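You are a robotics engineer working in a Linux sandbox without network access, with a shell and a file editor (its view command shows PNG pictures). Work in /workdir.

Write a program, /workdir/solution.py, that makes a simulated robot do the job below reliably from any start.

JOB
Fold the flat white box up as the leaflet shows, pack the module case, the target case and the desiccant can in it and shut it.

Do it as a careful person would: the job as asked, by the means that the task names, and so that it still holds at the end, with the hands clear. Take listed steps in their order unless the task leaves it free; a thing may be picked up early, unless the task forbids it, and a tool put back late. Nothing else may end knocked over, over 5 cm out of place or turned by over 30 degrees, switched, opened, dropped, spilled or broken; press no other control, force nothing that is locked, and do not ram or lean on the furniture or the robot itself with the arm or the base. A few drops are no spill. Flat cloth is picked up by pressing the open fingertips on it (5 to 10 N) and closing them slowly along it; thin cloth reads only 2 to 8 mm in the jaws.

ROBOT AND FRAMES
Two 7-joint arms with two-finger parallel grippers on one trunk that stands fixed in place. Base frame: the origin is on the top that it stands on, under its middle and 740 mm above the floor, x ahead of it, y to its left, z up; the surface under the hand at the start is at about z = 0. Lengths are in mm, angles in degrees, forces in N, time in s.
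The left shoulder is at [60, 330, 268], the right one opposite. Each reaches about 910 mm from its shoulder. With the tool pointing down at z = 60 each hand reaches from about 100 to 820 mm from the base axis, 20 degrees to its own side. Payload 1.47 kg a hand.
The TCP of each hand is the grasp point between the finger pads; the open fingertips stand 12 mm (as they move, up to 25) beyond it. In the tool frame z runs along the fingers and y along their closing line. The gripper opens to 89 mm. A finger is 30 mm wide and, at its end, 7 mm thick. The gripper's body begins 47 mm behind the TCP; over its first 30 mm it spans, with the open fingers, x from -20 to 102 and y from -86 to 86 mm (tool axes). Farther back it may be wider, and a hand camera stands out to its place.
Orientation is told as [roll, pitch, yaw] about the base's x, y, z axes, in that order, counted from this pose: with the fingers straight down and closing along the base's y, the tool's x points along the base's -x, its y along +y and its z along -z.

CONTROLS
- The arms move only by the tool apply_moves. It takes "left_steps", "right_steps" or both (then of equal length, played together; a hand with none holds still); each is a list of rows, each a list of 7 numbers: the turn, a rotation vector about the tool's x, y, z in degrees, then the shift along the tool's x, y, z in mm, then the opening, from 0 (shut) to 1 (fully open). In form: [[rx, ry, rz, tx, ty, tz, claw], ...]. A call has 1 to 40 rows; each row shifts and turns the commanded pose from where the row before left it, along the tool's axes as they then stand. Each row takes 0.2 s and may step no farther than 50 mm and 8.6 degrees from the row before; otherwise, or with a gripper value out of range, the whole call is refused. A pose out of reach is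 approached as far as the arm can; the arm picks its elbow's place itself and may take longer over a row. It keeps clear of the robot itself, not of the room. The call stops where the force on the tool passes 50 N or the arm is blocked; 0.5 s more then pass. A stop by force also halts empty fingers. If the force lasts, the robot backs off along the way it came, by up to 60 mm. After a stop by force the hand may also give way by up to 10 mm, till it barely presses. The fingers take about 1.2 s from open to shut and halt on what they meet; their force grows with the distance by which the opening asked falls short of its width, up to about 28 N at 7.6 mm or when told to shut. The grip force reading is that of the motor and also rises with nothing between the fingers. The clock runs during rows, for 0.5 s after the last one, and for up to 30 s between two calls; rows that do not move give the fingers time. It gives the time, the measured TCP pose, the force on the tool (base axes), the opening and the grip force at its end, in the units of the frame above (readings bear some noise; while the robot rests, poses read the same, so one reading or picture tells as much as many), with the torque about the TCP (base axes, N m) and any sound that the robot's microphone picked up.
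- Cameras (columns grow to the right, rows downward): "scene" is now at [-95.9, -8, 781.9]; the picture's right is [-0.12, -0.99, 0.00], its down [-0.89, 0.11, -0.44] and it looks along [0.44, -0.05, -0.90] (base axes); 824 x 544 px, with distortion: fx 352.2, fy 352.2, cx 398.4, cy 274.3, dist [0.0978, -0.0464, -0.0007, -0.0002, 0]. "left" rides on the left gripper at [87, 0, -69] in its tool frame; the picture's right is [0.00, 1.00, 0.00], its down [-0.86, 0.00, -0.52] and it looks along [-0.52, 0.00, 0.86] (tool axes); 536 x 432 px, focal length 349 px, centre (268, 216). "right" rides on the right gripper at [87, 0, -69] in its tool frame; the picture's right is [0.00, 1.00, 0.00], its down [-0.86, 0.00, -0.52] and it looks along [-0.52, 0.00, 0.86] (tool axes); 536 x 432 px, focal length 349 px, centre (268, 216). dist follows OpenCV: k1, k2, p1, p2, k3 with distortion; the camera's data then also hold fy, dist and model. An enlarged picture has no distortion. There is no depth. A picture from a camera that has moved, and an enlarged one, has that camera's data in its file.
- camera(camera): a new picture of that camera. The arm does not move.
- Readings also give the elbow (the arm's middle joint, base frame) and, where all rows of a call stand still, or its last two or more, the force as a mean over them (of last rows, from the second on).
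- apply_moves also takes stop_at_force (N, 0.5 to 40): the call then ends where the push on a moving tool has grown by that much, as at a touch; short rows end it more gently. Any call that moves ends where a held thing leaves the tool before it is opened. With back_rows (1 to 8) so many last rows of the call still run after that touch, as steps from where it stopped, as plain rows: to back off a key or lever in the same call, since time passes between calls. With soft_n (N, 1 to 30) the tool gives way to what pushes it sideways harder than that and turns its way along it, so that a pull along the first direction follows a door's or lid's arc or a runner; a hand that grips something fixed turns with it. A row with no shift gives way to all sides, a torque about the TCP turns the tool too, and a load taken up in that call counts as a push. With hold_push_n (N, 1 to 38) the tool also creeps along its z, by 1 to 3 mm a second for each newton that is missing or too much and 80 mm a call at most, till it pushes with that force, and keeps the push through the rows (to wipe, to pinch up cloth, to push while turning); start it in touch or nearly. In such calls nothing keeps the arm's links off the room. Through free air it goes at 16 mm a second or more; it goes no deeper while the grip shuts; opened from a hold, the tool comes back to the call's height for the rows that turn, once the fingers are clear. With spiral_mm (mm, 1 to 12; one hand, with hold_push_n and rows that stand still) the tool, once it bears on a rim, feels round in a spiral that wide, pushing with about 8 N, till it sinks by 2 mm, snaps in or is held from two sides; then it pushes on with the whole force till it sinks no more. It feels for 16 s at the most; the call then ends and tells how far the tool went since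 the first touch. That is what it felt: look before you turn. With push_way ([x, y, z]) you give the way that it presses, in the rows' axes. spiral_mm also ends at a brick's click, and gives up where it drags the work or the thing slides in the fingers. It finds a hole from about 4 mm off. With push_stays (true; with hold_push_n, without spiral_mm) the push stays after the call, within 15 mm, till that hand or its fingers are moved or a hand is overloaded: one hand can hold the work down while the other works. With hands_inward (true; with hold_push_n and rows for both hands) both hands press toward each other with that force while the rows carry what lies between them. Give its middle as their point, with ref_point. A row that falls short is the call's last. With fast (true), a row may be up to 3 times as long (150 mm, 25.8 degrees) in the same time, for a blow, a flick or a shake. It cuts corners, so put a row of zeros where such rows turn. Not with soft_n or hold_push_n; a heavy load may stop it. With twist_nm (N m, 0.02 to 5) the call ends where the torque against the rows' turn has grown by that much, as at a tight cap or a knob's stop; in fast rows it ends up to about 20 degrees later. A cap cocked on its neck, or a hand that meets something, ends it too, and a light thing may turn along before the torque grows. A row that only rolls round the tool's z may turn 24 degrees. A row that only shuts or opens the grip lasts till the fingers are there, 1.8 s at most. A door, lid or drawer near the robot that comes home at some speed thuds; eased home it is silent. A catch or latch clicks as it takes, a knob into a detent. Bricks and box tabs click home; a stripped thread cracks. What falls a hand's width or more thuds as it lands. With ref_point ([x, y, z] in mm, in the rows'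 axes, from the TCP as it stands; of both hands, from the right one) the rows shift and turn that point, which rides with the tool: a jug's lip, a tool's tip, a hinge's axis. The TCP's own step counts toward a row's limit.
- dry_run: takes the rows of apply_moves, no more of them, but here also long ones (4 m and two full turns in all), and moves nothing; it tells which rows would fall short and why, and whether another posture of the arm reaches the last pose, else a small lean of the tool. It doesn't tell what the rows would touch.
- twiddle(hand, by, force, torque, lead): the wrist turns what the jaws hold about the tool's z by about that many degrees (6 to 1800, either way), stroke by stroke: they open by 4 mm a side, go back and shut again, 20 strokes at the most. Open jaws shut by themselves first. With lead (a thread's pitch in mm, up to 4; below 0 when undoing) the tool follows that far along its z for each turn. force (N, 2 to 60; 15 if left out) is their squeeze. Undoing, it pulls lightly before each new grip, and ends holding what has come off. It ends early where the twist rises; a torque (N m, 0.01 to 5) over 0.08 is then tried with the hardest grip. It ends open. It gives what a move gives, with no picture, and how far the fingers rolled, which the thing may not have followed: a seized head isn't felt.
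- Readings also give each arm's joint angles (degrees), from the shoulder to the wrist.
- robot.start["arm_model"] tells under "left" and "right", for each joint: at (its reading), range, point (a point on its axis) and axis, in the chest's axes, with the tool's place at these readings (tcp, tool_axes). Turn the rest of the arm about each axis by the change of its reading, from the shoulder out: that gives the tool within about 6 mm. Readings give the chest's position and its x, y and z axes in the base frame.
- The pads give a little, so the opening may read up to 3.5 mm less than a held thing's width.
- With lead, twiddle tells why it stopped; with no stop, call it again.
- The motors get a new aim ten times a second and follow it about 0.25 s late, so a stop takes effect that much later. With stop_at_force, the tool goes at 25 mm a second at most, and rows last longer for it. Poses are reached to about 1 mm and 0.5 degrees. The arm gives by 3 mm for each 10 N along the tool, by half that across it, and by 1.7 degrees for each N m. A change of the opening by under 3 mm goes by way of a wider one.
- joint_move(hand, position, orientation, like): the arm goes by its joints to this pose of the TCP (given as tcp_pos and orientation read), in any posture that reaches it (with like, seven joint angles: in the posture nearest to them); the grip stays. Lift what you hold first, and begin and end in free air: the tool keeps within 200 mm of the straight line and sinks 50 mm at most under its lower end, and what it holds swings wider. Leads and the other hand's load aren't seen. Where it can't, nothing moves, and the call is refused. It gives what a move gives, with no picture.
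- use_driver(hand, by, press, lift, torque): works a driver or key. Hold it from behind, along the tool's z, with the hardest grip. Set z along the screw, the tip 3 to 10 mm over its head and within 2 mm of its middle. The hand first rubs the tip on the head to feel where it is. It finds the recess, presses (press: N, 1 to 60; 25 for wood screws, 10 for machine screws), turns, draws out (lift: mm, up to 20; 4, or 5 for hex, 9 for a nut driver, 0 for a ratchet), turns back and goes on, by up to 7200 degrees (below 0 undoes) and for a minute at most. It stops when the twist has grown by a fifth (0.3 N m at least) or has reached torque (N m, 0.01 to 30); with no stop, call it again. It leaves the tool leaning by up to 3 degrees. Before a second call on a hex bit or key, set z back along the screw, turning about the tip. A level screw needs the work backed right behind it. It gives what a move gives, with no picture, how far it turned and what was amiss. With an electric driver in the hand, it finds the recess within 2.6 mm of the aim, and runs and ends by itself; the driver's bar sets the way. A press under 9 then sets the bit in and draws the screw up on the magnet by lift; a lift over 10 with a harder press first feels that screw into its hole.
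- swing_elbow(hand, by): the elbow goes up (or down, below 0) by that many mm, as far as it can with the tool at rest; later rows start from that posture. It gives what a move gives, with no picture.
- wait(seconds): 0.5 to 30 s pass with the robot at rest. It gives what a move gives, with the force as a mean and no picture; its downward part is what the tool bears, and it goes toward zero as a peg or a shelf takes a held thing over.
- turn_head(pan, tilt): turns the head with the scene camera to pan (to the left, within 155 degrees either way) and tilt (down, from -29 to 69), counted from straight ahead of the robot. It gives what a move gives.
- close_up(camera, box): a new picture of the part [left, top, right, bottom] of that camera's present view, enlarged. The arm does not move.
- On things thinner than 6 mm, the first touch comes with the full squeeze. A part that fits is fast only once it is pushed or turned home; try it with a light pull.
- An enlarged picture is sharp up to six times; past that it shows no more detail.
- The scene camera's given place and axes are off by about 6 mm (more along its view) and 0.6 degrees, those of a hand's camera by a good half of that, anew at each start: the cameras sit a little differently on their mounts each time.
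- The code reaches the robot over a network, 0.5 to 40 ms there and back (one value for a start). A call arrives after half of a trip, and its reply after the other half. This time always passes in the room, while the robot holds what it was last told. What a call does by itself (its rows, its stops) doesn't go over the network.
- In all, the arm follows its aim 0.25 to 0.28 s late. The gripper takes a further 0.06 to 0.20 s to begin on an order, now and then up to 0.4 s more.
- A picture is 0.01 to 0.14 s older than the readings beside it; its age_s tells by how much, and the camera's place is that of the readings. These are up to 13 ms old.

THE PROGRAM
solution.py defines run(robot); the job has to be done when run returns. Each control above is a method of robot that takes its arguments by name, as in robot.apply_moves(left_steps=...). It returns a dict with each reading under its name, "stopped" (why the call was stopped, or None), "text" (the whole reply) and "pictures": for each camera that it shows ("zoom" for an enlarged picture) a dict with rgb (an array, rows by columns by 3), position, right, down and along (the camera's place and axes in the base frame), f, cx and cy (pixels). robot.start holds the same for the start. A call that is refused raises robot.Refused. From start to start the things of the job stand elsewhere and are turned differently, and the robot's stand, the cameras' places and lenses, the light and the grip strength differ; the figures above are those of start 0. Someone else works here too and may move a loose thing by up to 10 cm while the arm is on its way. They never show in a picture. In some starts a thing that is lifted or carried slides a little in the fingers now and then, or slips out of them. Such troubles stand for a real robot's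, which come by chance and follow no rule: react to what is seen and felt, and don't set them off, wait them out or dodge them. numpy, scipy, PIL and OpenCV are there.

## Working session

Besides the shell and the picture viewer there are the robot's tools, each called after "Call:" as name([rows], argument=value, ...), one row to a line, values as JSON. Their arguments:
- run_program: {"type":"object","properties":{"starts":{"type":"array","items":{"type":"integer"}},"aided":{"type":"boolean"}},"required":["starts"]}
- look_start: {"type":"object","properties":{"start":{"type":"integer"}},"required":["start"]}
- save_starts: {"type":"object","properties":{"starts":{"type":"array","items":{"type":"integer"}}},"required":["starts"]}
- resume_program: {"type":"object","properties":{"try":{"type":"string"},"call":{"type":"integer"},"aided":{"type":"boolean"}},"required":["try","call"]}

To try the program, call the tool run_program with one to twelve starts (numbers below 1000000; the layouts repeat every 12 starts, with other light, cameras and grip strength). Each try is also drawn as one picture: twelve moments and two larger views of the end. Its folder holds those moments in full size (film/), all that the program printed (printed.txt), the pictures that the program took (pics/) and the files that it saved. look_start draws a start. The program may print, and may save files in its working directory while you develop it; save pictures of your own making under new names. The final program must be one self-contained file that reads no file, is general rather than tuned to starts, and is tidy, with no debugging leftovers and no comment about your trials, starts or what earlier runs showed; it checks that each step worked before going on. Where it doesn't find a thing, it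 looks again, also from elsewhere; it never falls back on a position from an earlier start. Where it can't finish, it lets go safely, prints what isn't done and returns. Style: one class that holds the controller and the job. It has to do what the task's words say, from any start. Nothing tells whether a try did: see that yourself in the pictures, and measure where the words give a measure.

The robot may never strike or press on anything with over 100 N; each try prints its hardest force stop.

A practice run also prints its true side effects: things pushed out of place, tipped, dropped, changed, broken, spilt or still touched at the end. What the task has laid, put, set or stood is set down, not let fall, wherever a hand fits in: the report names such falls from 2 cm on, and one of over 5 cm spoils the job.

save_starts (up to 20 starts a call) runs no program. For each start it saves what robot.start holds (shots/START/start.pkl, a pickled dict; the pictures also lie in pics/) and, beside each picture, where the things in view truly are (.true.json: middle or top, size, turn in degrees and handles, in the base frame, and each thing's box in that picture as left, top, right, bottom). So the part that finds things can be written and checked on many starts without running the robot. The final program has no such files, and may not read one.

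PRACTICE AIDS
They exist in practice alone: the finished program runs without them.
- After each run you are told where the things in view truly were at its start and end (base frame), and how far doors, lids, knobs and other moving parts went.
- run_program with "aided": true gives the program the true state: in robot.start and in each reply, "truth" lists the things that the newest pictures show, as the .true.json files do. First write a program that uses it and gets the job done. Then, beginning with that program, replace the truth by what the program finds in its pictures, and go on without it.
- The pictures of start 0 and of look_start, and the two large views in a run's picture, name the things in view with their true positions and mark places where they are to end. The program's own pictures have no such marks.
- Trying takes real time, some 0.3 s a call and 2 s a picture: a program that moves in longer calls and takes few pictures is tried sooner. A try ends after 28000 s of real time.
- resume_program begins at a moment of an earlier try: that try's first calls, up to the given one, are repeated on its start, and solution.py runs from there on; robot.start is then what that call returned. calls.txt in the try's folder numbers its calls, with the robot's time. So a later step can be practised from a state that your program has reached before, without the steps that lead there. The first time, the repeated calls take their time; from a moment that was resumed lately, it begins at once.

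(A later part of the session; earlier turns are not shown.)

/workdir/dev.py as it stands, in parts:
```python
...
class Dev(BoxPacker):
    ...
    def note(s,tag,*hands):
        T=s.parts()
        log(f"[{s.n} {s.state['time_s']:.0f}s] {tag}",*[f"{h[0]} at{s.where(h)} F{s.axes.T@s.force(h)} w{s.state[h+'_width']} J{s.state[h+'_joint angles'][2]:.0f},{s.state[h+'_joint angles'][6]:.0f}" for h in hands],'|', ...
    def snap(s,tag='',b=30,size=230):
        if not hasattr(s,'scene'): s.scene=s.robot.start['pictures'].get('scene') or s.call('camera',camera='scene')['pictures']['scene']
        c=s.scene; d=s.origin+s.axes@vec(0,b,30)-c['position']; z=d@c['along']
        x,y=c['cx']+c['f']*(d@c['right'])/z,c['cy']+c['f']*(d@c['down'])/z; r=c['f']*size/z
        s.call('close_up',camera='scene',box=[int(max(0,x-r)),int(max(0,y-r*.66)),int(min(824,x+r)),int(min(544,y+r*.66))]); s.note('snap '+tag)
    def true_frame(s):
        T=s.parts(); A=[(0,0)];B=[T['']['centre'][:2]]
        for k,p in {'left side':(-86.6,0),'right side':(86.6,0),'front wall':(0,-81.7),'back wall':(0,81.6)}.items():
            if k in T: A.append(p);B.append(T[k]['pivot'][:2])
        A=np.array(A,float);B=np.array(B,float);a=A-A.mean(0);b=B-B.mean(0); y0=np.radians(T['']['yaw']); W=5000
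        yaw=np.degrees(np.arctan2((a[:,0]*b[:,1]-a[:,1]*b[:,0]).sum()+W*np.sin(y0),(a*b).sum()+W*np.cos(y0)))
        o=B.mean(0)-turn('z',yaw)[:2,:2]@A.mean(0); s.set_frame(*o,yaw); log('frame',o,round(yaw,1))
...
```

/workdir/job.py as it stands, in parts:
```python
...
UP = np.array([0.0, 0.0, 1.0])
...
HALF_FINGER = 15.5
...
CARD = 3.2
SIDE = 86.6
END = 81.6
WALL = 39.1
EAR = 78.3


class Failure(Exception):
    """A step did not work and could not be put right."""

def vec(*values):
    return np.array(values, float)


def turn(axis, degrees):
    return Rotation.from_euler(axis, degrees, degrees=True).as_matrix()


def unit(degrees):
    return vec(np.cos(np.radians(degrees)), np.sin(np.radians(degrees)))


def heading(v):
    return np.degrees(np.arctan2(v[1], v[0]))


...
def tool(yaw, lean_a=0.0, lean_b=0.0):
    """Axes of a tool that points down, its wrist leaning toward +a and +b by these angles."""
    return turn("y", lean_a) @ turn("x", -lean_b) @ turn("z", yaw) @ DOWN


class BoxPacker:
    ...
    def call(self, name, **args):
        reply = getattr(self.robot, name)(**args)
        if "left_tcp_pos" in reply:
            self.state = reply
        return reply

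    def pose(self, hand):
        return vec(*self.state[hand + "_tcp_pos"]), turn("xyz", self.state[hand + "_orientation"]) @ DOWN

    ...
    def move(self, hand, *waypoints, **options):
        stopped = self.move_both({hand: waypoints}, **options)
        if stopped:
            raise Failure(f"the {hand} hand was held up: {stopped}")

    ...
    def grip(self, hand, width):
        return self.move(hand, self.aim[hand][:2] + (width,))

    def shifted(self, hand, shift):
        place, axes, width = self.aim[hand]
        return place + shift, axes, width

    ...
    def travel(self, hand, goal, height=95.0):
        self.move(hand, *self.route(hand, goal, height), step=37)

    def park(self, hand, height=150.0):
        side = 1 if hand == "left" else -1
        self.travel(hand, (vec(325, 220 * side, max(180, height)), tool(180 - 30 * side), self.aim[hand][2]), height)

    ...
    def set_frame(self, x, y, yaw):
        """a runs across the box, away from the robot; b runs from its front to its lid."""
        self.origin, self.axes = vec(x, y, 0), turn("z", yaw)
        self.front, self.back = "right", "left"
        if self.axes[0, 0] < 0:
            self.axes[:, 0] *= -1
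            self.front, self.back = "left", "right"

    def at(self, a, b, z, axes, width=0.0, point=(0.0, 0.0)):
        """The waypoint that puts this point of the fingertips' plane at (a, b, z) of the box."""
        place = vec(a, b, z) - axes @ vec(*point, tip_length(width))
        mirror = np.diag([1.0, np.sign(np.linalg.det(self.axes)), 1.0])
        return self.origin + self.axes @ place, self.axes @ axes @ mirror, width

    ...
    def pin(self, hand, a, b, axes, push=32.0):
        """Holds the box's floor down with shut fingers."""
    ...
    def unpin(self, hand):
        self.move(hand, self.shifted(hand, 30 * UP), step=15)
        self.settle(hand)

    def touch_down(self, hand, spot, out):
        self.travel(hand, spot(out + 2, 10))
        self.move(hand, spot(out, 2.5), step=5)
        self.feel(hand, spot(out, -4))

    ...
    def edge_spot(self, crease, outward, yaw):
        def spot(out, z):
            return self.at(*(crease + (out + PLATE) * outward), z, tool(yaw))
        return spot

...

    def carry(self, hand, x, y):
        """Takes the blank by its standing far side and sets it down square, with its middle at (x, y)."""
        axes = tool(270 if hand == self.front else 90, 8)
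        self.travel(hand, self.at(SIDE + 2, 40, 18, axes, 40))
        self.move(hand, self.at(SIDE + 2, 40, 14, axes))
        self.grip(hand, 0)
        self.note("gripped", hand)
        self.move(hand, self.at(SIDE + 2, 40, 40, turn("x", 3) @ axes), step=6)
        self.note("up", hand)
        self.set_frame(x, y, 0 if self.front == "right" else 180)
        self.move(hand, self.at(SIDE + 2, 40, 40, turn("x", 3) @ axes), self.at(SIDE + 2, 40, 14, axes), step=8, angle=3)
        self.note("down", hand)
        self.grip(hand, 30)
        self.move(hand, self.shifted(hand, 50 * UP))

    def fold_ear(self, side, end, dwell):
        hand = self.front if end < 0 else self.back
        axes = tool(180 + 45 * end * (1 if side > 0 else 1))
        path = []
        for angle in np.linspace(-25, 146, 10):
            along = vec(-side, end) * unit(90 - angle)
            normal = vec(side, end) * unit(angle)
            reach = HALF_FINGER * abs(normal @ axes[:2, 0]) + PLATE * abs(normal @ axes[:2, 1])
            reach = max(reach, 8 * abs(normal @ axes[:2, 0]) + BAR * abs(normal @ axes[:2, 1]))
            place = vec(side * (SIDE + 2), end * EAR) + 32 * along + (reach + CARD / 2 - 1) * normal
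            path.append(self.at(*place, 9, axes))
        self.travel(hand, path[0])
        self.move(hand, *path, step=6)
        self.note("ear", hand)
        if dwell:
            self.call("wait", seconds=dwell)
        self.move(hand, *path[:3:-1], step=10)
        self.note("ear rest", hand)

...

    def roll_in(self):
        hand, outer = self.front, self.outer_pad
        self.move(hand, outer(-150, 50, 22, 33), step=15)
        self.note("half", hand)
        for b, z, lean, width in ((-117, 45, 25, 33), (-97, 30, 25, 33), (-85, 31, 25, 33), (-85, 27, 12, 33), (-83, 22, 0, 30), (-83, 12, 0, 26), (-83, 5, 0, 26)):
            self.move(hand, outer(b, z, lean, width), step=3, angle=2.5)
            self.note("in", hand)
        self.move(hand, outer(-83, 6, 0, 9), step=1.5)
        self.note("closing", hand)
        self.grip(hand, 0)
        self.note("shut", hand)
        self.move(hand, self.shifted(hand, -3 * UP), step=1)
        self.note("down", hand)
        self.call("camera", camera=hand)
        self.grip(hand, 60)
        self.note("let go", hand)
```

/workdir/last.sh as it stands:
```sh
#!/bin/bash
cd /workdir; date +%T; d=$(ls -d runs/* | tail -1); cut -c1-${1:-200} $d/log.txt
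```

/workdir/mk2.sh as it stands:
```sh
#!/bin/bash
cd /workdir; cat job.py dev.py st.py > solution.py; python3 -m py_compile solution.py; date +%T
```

Call:
resume_program(try="034_start5", call=130, aided=true)

```text
start 5: the program ran to its end; ended at 362 s after 31 calls; force stops 0; side effects: sample box is still touched; picture: runs/039_start5/film.png
truly, at the start (base frame, mm): flat white box middle [151.0, 62.0, 2.0], turned 4.0 degrees; module case middle [413.0, -608.0, 10.0], turned -53.0 degrees; flat white box inside top [151.0, 63.0, 3.0], turned 4.0 degrees; target case middle [367.0, -454.0, 11.0], turned -54.0 degrees; desiccant can middle [248.0, -412.0, 16.0], turned 45.0 degrees; leaflet middle [507.0, 48.0, 133.0], turned -96.0 degrees; flat white box right front ear middle [264.0, -33.0, 2.0], turned to 0.0 degrees (shut 90.0, open 0.0); flat white box right side middle [257.0, 69.0, 2.0], turned to 0.0 degrees (shut 90.0, open 0.0); flat white box inner wall middle [162.0, -85.0, 2.0], turned to 0.0 degrees (shut 90.0, open 0.0); flat white box wall top middle [160.0, -62.0, 2.0], turned to 0.0 degrees (shut 90.0, open 0.0); flat white box front wall middle [158.0, -39.0, 2.0], turned to -0.0 degrees (shut 90.0, open 0.0); hex key middle [499.0, -352.0, 1.0], turned -78.0 degrees; flat white box right back ear middle [249.0, 170.0, 2.0], turned to 0.0 degrees (shut 90.0, open 0.0); test socket middle [182.0, -979.0, 6.0], turned -84.0 degrees; test socket middle [100.0, -979.0, 6.0], turned -95.0 degrees; hex key middle [259.0, -412.0, 2.0], turned -104.0 degrees
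truly, at the end (base frame, mm): flat white box middle [251.0, 10.0, 1.0], turned 0.0 degrees; module case middle [413.0, -608.0, 10.0], turned -53.0 degrees; flat white box inside top [251.0, 12.0, 3.0], turned 0.0 degrees; target case middle [367.0, -454.0, 11.0], turned -54.0 degrees; desiccant can middle [248.0, -412.0, 16.0], turned 45.0 degrees; flat white box wall top middle [251.0, -69.0, 41.0], turned to 81.1 degrees (shut 90.0, open 0.0); flat white box inner wall middle [251.0, -65.0, 22.0], turned to 97.8 degrees (shut 90.0, open 0.0); flat white box front wall middle [251.0, -72.0, 21.0], turned to 89.3 degrees (shut 90.0, open 0.0); flat white box back wall middle [252.0, 111.0, 1.0], turned to 0.2 degrees (shut 90.0, open 0.0); flat white box right back ear middle [317.0, 92.0, 21.0], turned to 77.7 degrees (shut 90.0, open 0.0); flat white box left back ear middle [187.0, 91.0, 21.0], turned to 83.6 degrees (shut 90.0, open 0.0); flat white box right front ear middle [314.0, -69.0, 22.0], turned to 89.5 degrees (shut 90.0, open 0.0); flat white box left front ear middle [188.0, -68.0, 22.0], turned to 89.5 degrees (shut 90.0, open 0.0); flat white box right side middle [338.0, 9.0, 21.0], turned to 88.3 degrees (shut 90.0, open 0.0); flat white box left side middle [164.0, 10.0, 21.0], turned to 88.3 degrees (shut 90.0, open 0.0); flat white box lid middle [253.0, 207.0, 2.0], turned to -0.2 degrees (shut 90.0, open 0.0)
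truly, parts that move: flat white box right front ear turns from 90 (shut) to 0 (open) degrees: 0 at the start, 0 to 90.1 on the way, 89.5 at the end; flat white box right side turns from 90 (shut) to 0 (open) degrees: 0 at the start, 0 to 92 on the way, 88.3 at the end; flat white box inner wall turns from 90 (shut) to 0 (open) degrees: 0 at the start, 0 to 109.4 on the way, 97.8 at the end; flat white box wall top turns from 90 (shut) to 0 (open) degrees: 0 at the start, 0 to 98.8 on the way, 81.1 at the end; flat white box front wall turns from 90 (shut) to 0 (open) degrees: -0 at the start, -0 to 90.4 on the way, 89.3 at the end; flat white box right back ear turns from 90 (shut) to 0 (open) degrees: 0 at the start, 0 to 78.1 on the way, 77.7 at the end; flat white box back wall turns from 90 (shut) to 0 (open) degrees: 0.1 at the start, 0 to 0.2 on the way, 0.2 at the end; flat white box left back ear turns from 90 (shut) to 0 (open) degrees: 83.6 at the start, 83.6 to 84.6 on the way, 83.6 at the end
```

```bash
cd /workdir && ./last.sh 220
```

```text
15:30:12
[132 310s] snap  | LS=90 RS=90 LF=87 RF=87 LB=84 RB=77 FW=54 WT=50 IW=23 [251, 11, 2] 0.0 0
frame [251.4  11.4] -0.3
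134 a [  0.7 -68.8  27.8] F [ 0.3 -1.2  2. ] w 29.4 1.4 o [0.2, 0.3] [89.5, 85.1, 39.3, 92.0] 0 11.0 [0.7 0.3 5.2]
135 21 [  1.4 -71.2  10.3] F [-1.1 -2.8 13. ] w 23.8 5.5 o [0.0, 0.3] [90.4, 98.8, 54.3, 92.0] 0 11.0 [-0.2  0.7  4.9]
136 shut [  1.5 -71.4  10.1] F [-2.2 -3.4 13. ] w 23.1 17.9 o [0.0, 0.3] [89.9, 97.8, 56.3, 92.0] 0 11.0 [0.3 0.4 4.9]
138 off ears [  1.5 -71.6  10.1] F [-0.9 -4.6 15.4] w 23.0 17.9 o [-0.2, 0.3] [89.4, 97.8, 57.1, 91.8] 0 11.0 [ 1.3 -0.7 -0.3]
[142 333s] pin l at[ 1.8 24.   2.8] F[-1.   0.4 27.2] w0.0 J-5,-19 | LS=91 RS=91 LF=90 RF=90 LB=84 RB=78 FW=89 WT=97 IW=59 [251, 12, 1] 0.0 0
[143 335s] pin l at[ 1.8 24.   2.7] F[ 0.8 -0.8 30.2] w0.0 J-5,-20 | LS=90 RS=90 LF=90 RF=90 LB=84 RB=78 FW=89 WT=97 IW=59 [251, 12, 1] 0.0 0
143 pinned [  1.5 -71.6   9.5] F [ 1.  -5.5 13.7] w 22.3 17.4 o [-0.5, 0.2] [88.9, 96.9, 59.1, 90.5] 0 12.0 [ 0.8 -0.8 30.2]
144 pull [  1.5 -71.9   9.5] F [0.9 0.4 8.8] w 22.3 16.1 o [-0.7, 0.3] [88.4, 96.8, 59.8, 90.2] 0 12.0 [-0.1  0.1 30.2]
145 pull [  1.5 -72.4   9.6] F [0.2 5.6 2.5] w 21.6 18.5 o [-0.9, 0.4] [88.3, 94.8, 63.0, 89.9] 0 12.0 [-0.3 -0.9 29.9]
146 pull [  1.5 -73.2   9.7] F [-1.  11.2 -0.8] w 20.3 16.4 o [-1.2, 0.4] [88.2, 89.8, 70.5, 89.8] 0 12.0 [ 0.1  0.3 29.8]
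147 pull [  1.5 -75.   10. ] F [-1.3 13.8  0.2] w 17.2 17.5 o [-1.2, 0.4] [88.2, 79.8, 86.4, 89.5] 0 11.0 [ 0.7 -0.4 30.4]
148 pull [  1.7 -76.8  10.2] F [-0.7 16.2 -3. ] w 14.2 12.4 o [-0.9, 0.5] [88.8, 72.6, 99.0, 89.4] 0 11.0 [ 1.  -1.5 30.1]
149 pull [  1.3 -80.2  10.6] F [ 2.2 17.7 -7. ] w 9.3 20.3 o [-0.6, 0.4] [89.9, 70.7, 109.4, 89.2] 0 10.0 [ 0.  -4.  27.9]
150 back [  1.2 -80.2  10.5] F [ 3.  -7.6 12.1] w 9.2 19.6 o [0.4, 0.4] [90.3, 71.7, 108.5, 89.2] 0 10.0 [-1.6 -1.9 29. ]
151 open [  1.2 -80.3  10.8] F [-0.1  0.1 -0.7] w 30.4 0.1 o [0.4, 0.4] [89.3, 80.5, 98.3, 88.3] 0 10.0 [-0.3 -2.6 29.4]
  <152> heard: click, click
155 press [  0.4 -74.2  45.6] F [-0.1 -0.6  0. ] w 0.2 14.9 o [0.0, 0.1] [89.3, 80.7, 98.1, 88.3] 0 10.0 [ 0.3 -1.9 29.3]
156 press [  0.1 -74.6  43.4] F [0.1 0.3 0.9] w 0.2 14.2 o [0.0, 0.1] [89.3, 80.7, 98.1, 88.3] 0 10.0 [-0.9 -1.9 28.4]
157 press [  0.3 -74.2  42.8] F [-0.3  1.   2.9] w 0.2 14.6 o [-0.1, 0.1] [89.3, 80.7, 98.1, 88.3] 0 10.0 [-0.2 -1.2 30. ]
158 press [  0.4 -74.1  42.4] F [-0.8 -0.2  6.1] w 0.2 14.8 o [-0.1, 0.2] [89.3, 80.7, 98.1, 88.3] 0 10.0 [-1.  -2.3 28.9]
159 press [  0.5 -73.8  41.8] F [-3.6 -1.9 10.3] w 0.2 14.8 o [-0.1, 0.2] [89.7, 80.9, 97.9, 88.3] 0 10.0 [-1.2 -2.2 30.9]
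160 up [  0.6 -75.3  60.2] F [ 0.8 -0.3  0.5] w 0.2 14.2 o [0.0, 0.1] [89.3, 81.1, 97.8, 88.3] 0 10.0 [-1.9 -2.7 28.9]
161 later [  0.9 -74.9  61.1] F [ 0.9 -0.2  0.1] w 0.2 14.3 o [0.0, 0.1] [89.3, 81.1, 97.8, 88.3] 0 10.0 [ 0.2 -1.5 29.4]
[161 362s] end | LS=88 RS=88 LF=90 RF=90 LB=84 RB=78 FW=89 WT=81 IW=98 [251, 10, 1] 0.0 0
```

```bash
cd /workdir
python3 - <<'E'
s=open('job.py').read()
i=s.index('    def carry'); j=s.index('    def fold_ear')
s=s[:i]+'''    def carry(self, hand, x, y, lean):
        """Takes the box by its standing far side and sets it down square, with its middle at (x, y)."""
        axes = tool(270 if hand == self.front else 90, lean)
        a = SIDE + lean / 4
        self.travel(hand, self.at(a, 40, 18, axes, 40))
        self.move(hand, self.at(a, 40, 14, axes))
        self.grip(hand, 0)
        self.note("gripped", hand)
        self.move(hand, self.at(a, 40, 40, turn("x", 3) @ axes), step=6)
        self.note("up", hand)
        self.set_frame(x, y, 0 if self.front == "right" else 180)
        self.move(hand, self.at(a, 40, 40, turn("x", 3) @ axes), self.at(a, 40, 14, axes), step=8, angle=3)
        self.note("down", hand)
        self.grip(hand, 30)
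        self.move(hand, self.shifted(hand, 50 * UP))

'''+s[j:]
i=s.index('    def roll_in')
s=s[:i]+'''    def roll_in(self):
        hand, outer = self.front, self.outer_pad
        self.move(hand, outer(-150, 50, 22, 33), step=15)
        self.move(hand, outer(-117, 45, 25, 33), outer(-97, 30, 25, 33), outer(-85, 31, 25, 33),
                  outer(-84, 29, 12, 31), outer(-83, 26, 0, 28), step=3, angle=2.5)
        self.move(hand, outer(-83, 20, 0, 23), outer(-83, 15, 0, 19), outer(-83, 7, 0, 22), step=1.5)
        self.grip(hand, 0)
        self.note("rolled", hand)

    def lock_tabs(self):
        hand = self.front
        self.grip(self.back, 50)
        self.unpin(self.back)
        self.pin(self.back, 0, 25, tool(180, 0, 20), 30)
        for _ in range(9):
            self.move(hand, self.shifted(hand, self.axes @ vec(0, -3, 0.7)), step=1)
            self.note("pull", hand)
            if self.state[hand + "_width"] < 11:
                break
        self.move(hand, self.pose(hand) + (0.0,), step=4)
        self.grip(hand, 30)
        self.call("wait", seconds=2)

    def raise_lid(self):
        hand = self.back
        spot = self.edge_spot(vec(30, END), vec(0, 1), 180)
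        self.touch_down(hand, spot, LID_TOP + 7)
        self.move(hand, spot(LID_TOP + 4, -0.3), spot(LID_TOP - 4, -0.3), step=2)
        self.note("edge", hand)
        for angles in ((2, 5, 10), (15, 20, 30), (45, 60, 75, 88, 98)):
            self.move(hand, *[spot(*(LID_TOP * unit(angle) - (4, min(angle / 2, 15)))) for angle in angles], step=8)
            self.note("lid", hand)
        self.call("wait", seconds=4)
        self.move(hand, *[spot(*(LID_TOP * unit(angle) - (4, 15))) for angle in (85, 70, 55, 42)], step=15)
        self.note("lid rest", hand)

    def fetch_lid(self, hand, pose, radius):
        """Draws the leaning lid upright with the rear finger; pose(b, z, part) places that finger's pad."""
        path = [pose(END + 1.5 + 5 * part + radius * out, radius * up - 14, part)
                for part in np.linspace(0, 1, 6) for out, up in [unit(42 + 48 * part)]]
        self.travel(hand, path[0], 235)
        self.move(hand, *path, step=12)
        self.note("fetched", hand)

    def bend_wing(self, side):
        hand, axes = self.back, tool(90 + 90 * side, 20 * side)

        def pad(b, z, part):
            width = 75 - 55 * part
            return self.at(side * (WING + 23), b, z, axes, width, (0, -side * width / 2))

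        def held(angle, width=0.0):
            spin = turn("z", -side * angle)
            return self.at(*(vec(side * WING, LID_PLANE, 152) + spin @ vec(23 * side, 0, 0)), spin @ axes, width)

        self.fetch_lid(hand, pad, 174)
        self.move(hand, held(0, 6), step=4)
        self.grip(hand, 0)
        self.note("wing held", hand)
        self.move(hand, *map(held, range(15, 61, 15)), angle=6)
        self.note("twist", hand)
        self.move(hand, *map(held, range(75, 121, 15)), angle=6)
        self.note("twist", hand)
        self.call("wait", seconds=4)
        self.move(hand, held(100), held(80), angle=6)
        self.grip(hand, 25)
        self.note("wing rest", hand)

    def hem_wing(self, side):
        hand = self.back

        def astride(rear, front, z, b=LID_PLANE + 1.5):
            span = vec(*front) - (rear, 0)
            width = np.linalg.norm(span)
            axes = tool(90 + side * (180 - heading(span)))
            return self.at(side * (WING + rear), b, z, axes, width, (-HALF_FINGER, -side * width / 2))

        self.fetch_lid(hand, lambda b, z, part: astride(-20, (18, 40), z, b), LID_TOP)
        self.move(hand, astride(-12, (22, 37), 190), astride(-10, (22, 35), 156), step=6)
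        self.note("astride", hand)
        for rear, front in ((-10, (14, 24)), (-12, (0, 25)), (-16, (-14, 20)), (-24, (-24, 10))):
            self.move(hand, astride(rear, front, 156), step=2, angle=4)
            self.note("hem", hand)
        self.grip(hand, 0)
        self.note("hem shut", hand)
        self.call("wait", seconds=4)
        self.move(hand, astride(-16, (-10, 45), 156), step=3)
        self.move(hand, astride(-20, (-14, 45), 205), step=10)
        self.note("hem rest", hand)

    def bend_flap(self):
        hand = self.back

        def pad(b, z, part):
            width = 80 - 60 * part
            return self.at(0, b, z, tool(180), width, (0, -width / 2))

        def held(lid, lean, width=0.0):
            b, z = vec(END + (LID_PLANE - END) * (lid - 50) / 40, CARD / 2) + 191.8 * unit(lid) + 7 * unit(90 + lean)
            return self.at(0, b, z, tool(180, 0, -lean), width)

        self.fetch_lid(hand, pad, LID_TOP)
        self.move(hand, held(90, 0, 6), step=4)
        self.grip(hand, 0)
        self.note("flap held", hand)
        for lid, lean in ((75, 10), (60, 20), (45, 30), (30, 42)):
            self.move(hand, held(lid, lean), step=10)
            self.note("flap", hand)
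        self.call("wait", seconds=4)
        self.move(hand, held(48, 20), step=10)
        self.grip(hand, 40)
        self.move(hand, self.shifted(hand, -45 * self.aim[hand][1][:, 2]))
        self.note("flap rest", hand)
'''
s=s.replace("EAR = 78.3\n","EAR = 78.3\nWING = 82.5\nLID_TOP = 222.2\nLID_PLANE = 87.0\n")
open('job.py','w').write(s)
E
cat > st.py <<'E'
def stage(robot):
    c=Dev(robot,161); c.origin=vec(250,10,0); c.snap(); c.true_frame()
    c.unpin('left'); c.park('left')
    c.carry('right',260,-130,2); c.snap(b=100); c.true_frame()
    c.pin('right',45,-42,tool(180,0,-20),28)
    c.raise_lid(); c.snap(b=100)
    c.bend_wing(1); c.hem_wing(1)
    c.bend_wing(-1); c.hem_wing(-1)
    c.bend_flap(); c.park('left',240); c.snap(b=100)
E
./mk2.sh
```

```text
15:34:19
```

Call:
resume_program(try="039_start5", call=161, aided=true)

```text
start 5: the program ran to its end; ended at 431 s after 33 calls; force stops 0; side effects: sample box is still touched; sample box roll is still touched; picture: runs/040_start5/film.png
truly, at the start (base frame, mm): flat white box middle [151.0, 62.0, 2.0], turned 4.0 degrees; module case middle [413.0, -608.0, 10.0], turned -53.0 degrees; flat white box inside top [151.0, 63.0, 3.0], turned 4.0 degrees; target case middle [367.0, -454.0, 11.0], turned -54.0 degrees; desiccant can middle [248.0, -412.0, 16.0], turned 45.0 degrees; leaflet middle [507.0, 48.0, 133.0], turned -96.0 degrees; flat white box right front ear middle [264.0, -33.0, 2.0], turned to 0.0 degrees (shut 90.0, open 0.0); flat white box right side middle [257.0, 69.0, 2.0], turned to 0.0 degrees (shut 90.0, open 0.0); flat white box inner wall middle [162.0, -85.0, 2.0], turned to 0.0 degrees (shut 90.0, open 0.0); flat white box wall top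 middle [160.0, -62.0, 2.0], turned to 0.0 degrees (shut 90.0, open 0.0); flat white box front wall middle [158.0, -39.0, 2.0], turned to -0.0 degrees (shut 90.0, open 0.0); hex key middle [499.0, -352.0, 1.0], turned -78.0 degrees; flat white box right back ear middle [249.0, 170.0, 2.0], turned to 0.0 degrees (shut 90.0, open 0.0); test socket middle [182.0, -979.0, 6.0], turned -84.0 degrees; test socket middle [100.0, -979.0, 6.0], turned -95.0 degrees; hex key middle [259.0, -412.0, 2.0], turned -104.0 degrees
truly, at the end (base frame, mm): flat white box middle [261.0, -131.0, 2.0], turned 0.0 degrees; module case middle [413.0, -608.0, 10.0], turned -53.0 degrees; flat white box inside top [261.0, -129.0, 3.0], turned 0.0 degrees; desiccant can middle [248.0, -412.0, 16.0], turned 45.0 degrees; flat white box right front ear middle [324.0, -209.0, 21.0], turned to 89.5 degrees (shut 90.0, open 0.0); flat white box inner wall middle [261.0, -206.0, 21.0], turned to 84.0 degrees (shut 90.0, open 0.0); flat white box wall top middle [261.0, -210.0, 40.0], turned to 94.9 degrees (shut 90.0, open 0.0); flat white box front wall middle [262.0, -213.0, 21.0], turned to 89.3 degrees (shut 90.0, open 0.0); flat white box right side middle [347.0, -130.0, 21.0], turned to 89.7 degrees (shut 90.0, open 0.0); flat white box right back ear middle [325.0, -48.0, 21.0], turned to 77.7 degrees (shut 90.0, open 0.0); flat white box left side middle [174.0, -132.0, 21.0], turned to 89.7 degrees (shut 90.0, open 0.0); flat white box back wall middle [260.0, -30.0, 2.0], turned to -0.0 degrees (shut 90.0, open 0.0); flat white box left back ear middle [196.0, -51.0, 21.0], turned to 83.6 degrees (shut 90.0, open 0.0); flat white box right lid wing middle [356.0, 67.0, 21.0], turned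 to 0.0 degrees (shut 90.0, open 0.0); leaflet middle [507.0, 48.0, 133.0], turned -96.0 degrees; flat white box lid middle [259.0, 64.0, 20.0], turned to 14.2 degrees (shut 90.0, open 0.0)
truly, parts that move: flat white box right front ear turns from 90 (shut) to 0 (open) degrees: 0 at the start, 0 to 90.1 on the way, 89.5 at the end; flat white box right side turns from 90 (shut) to 0 (open) degrees: 0 at the start, 0 to 92 on the way, 89.7 at the end; flat white box inner wall turns from 90 (shut) to 0 (open) degrees: 0 at the start, 0 to 109.4 on the way, 84 at the end; flat white box wall top turns from 90 (shut) to 0 (open) degrees: 0 at the start, 0 to 98.8 on the way, 94.9 at the end; flat white box front wall turns from 90 (shut) to 0 (open) degrees: -0 at the start, -0 to 90.4 on the way, 89.3 at the end; flat white box right back ear turns from 90 (shut) to 0 (open) degrees: 0 at the start, 0 to 78.1 on the way, 77.7 at the end; flat white box back wall turns from 90 (shut) to 0 (open) degrees: 0.1 at the start, -0.9 to 0.2 on the way, -0 at the end; flat white box left back ear turns from 90 (shut) to 0 (open) degrees: 83.6 at the start, 83.6 to 84.6 on the way, 83.6 at the end
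```

```bash
cd /workdir && ./last.sh 250 | sed -E 's/LS=.*IW=[0-9]+//'
```

```text
15:39:04
[163 362s] snap  |  [251, 10, 1] 0.0 0
frame [251.4   9.6] -0.3
[168 372s] gripped r at[85.1 40.4 14.9] F[ 0.3  0.1 -0.2] w2.9 J6,-36 |  [250, 10, 2] 0.0 0
[169 373s] up r at[86.3 40.4 39.4] F[ 0.  -0.3 -1. ] w2.9 J8,-40 | RS=88 RF=90 LB=84 RB=78 FW=89 WT=81 IW=98 [251, 10, 24] 0.0 3
[170 378s] down r at[87.3 40.1 14.7] F[-0.5 -2.   3.6] w2.9 J4,-53 |  [261, -130, 2] 0.0 0
[173 381s] snap  |  [261, -130, 2] 0.0 0
frame [ 260.6 -130.4] 0.3
[177 388s] pin r at[ 46.9 -41.1   3.9] F[-3.9  0.8 25.4] w0.2 J-9,-27 |  [261, -130, 2] 0.0 0
[178 389s] pin r at[ 46.9 -41.    3.8] F[-1.9  0.9 24.2] w0.2 J-9,-27 |  [261, -130, 2] 0.0 0
[182 396s] edge l at[ 30.4 310.   -0.1] F[ 2.9 11.4  5.7] w0.1 J3,34 |  [261, -130, 2] 0.0 0
[183 397s] lid l at[ 28.3 306.6  33.1] F[0.4 8.8 1.7] w0.1 J3,34 |  LID=6 FL=2 [260, -131, 2] 1.0 0
[184 400s] lid l at[ 28.6 280.7  96.5] F[-1.4 11.3  6.7] w0.1 J5,36 |  LID=31 FL=6 [261, -131, 2] 1.0 0
[185 408s] lid l at[ 29.9  53.3 206. ] F[-0.2 -0.5 -0.1] w0.1 J21,61 |  LID=14 [261, -131, 2] 0.0 0
[187 416s] lid rest l at[ 31.2 250.5 133.7] F[ 0.6 -0.   0.2] w0.1 J7,39 |  LID=14 [261, -131, 2] 0.0 0
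[188 416s] snap  |  LID=14 [261, -131, 2] 0.0 0
[190 423s] fetched l at[105.4  78.9 160.1] F[-0.5 -0.2  0.2] w19.9 J7,41 |  [261, -131, 2] 0.0 0
[192 426s] wing held l at[105.9  87.9 154.2] F[-0.1 -0.2 -0.3] w0.2 J7,40 |  [261, -131, 2] 0.0 0
[193 429s] twist l at[ 95.2  67.7 153.2] F[-0.2 -0.6 -0.5] w0.2 J15,-1 |  [261, -131, 2] 0.0 0
  <194> left hand out of reach, approached as far as the arm can: row 9 (row 9: the arm would meet the other arm; short by 2.0 mm and 5.0 degrees)
  <194> SHORT [('left', array([11.7, -3.1,  1.6]), [42.9, 20.3, 20.8, 99.5, -18.5, 79.1, -27.8])]
FAIL the left hand was held up: the arm fell short
```

```bash
cd /workdir && wc -l job.py dev.py st.py && cat mk2.sh last.sh
```

```text
  512 job.py
   42 dev.py
    9 st.py
  563 total
#!/bin/bash
cd /workdir; cat job.py dev.py st.py > solution.py; python3 -m py_compile solution.py; date +%T
#!/bin/bash
cd /workdir; date +%T; d=$(ls -d runs/* | tail -1); cut -c1-${1:-200} $d/log.txt
```

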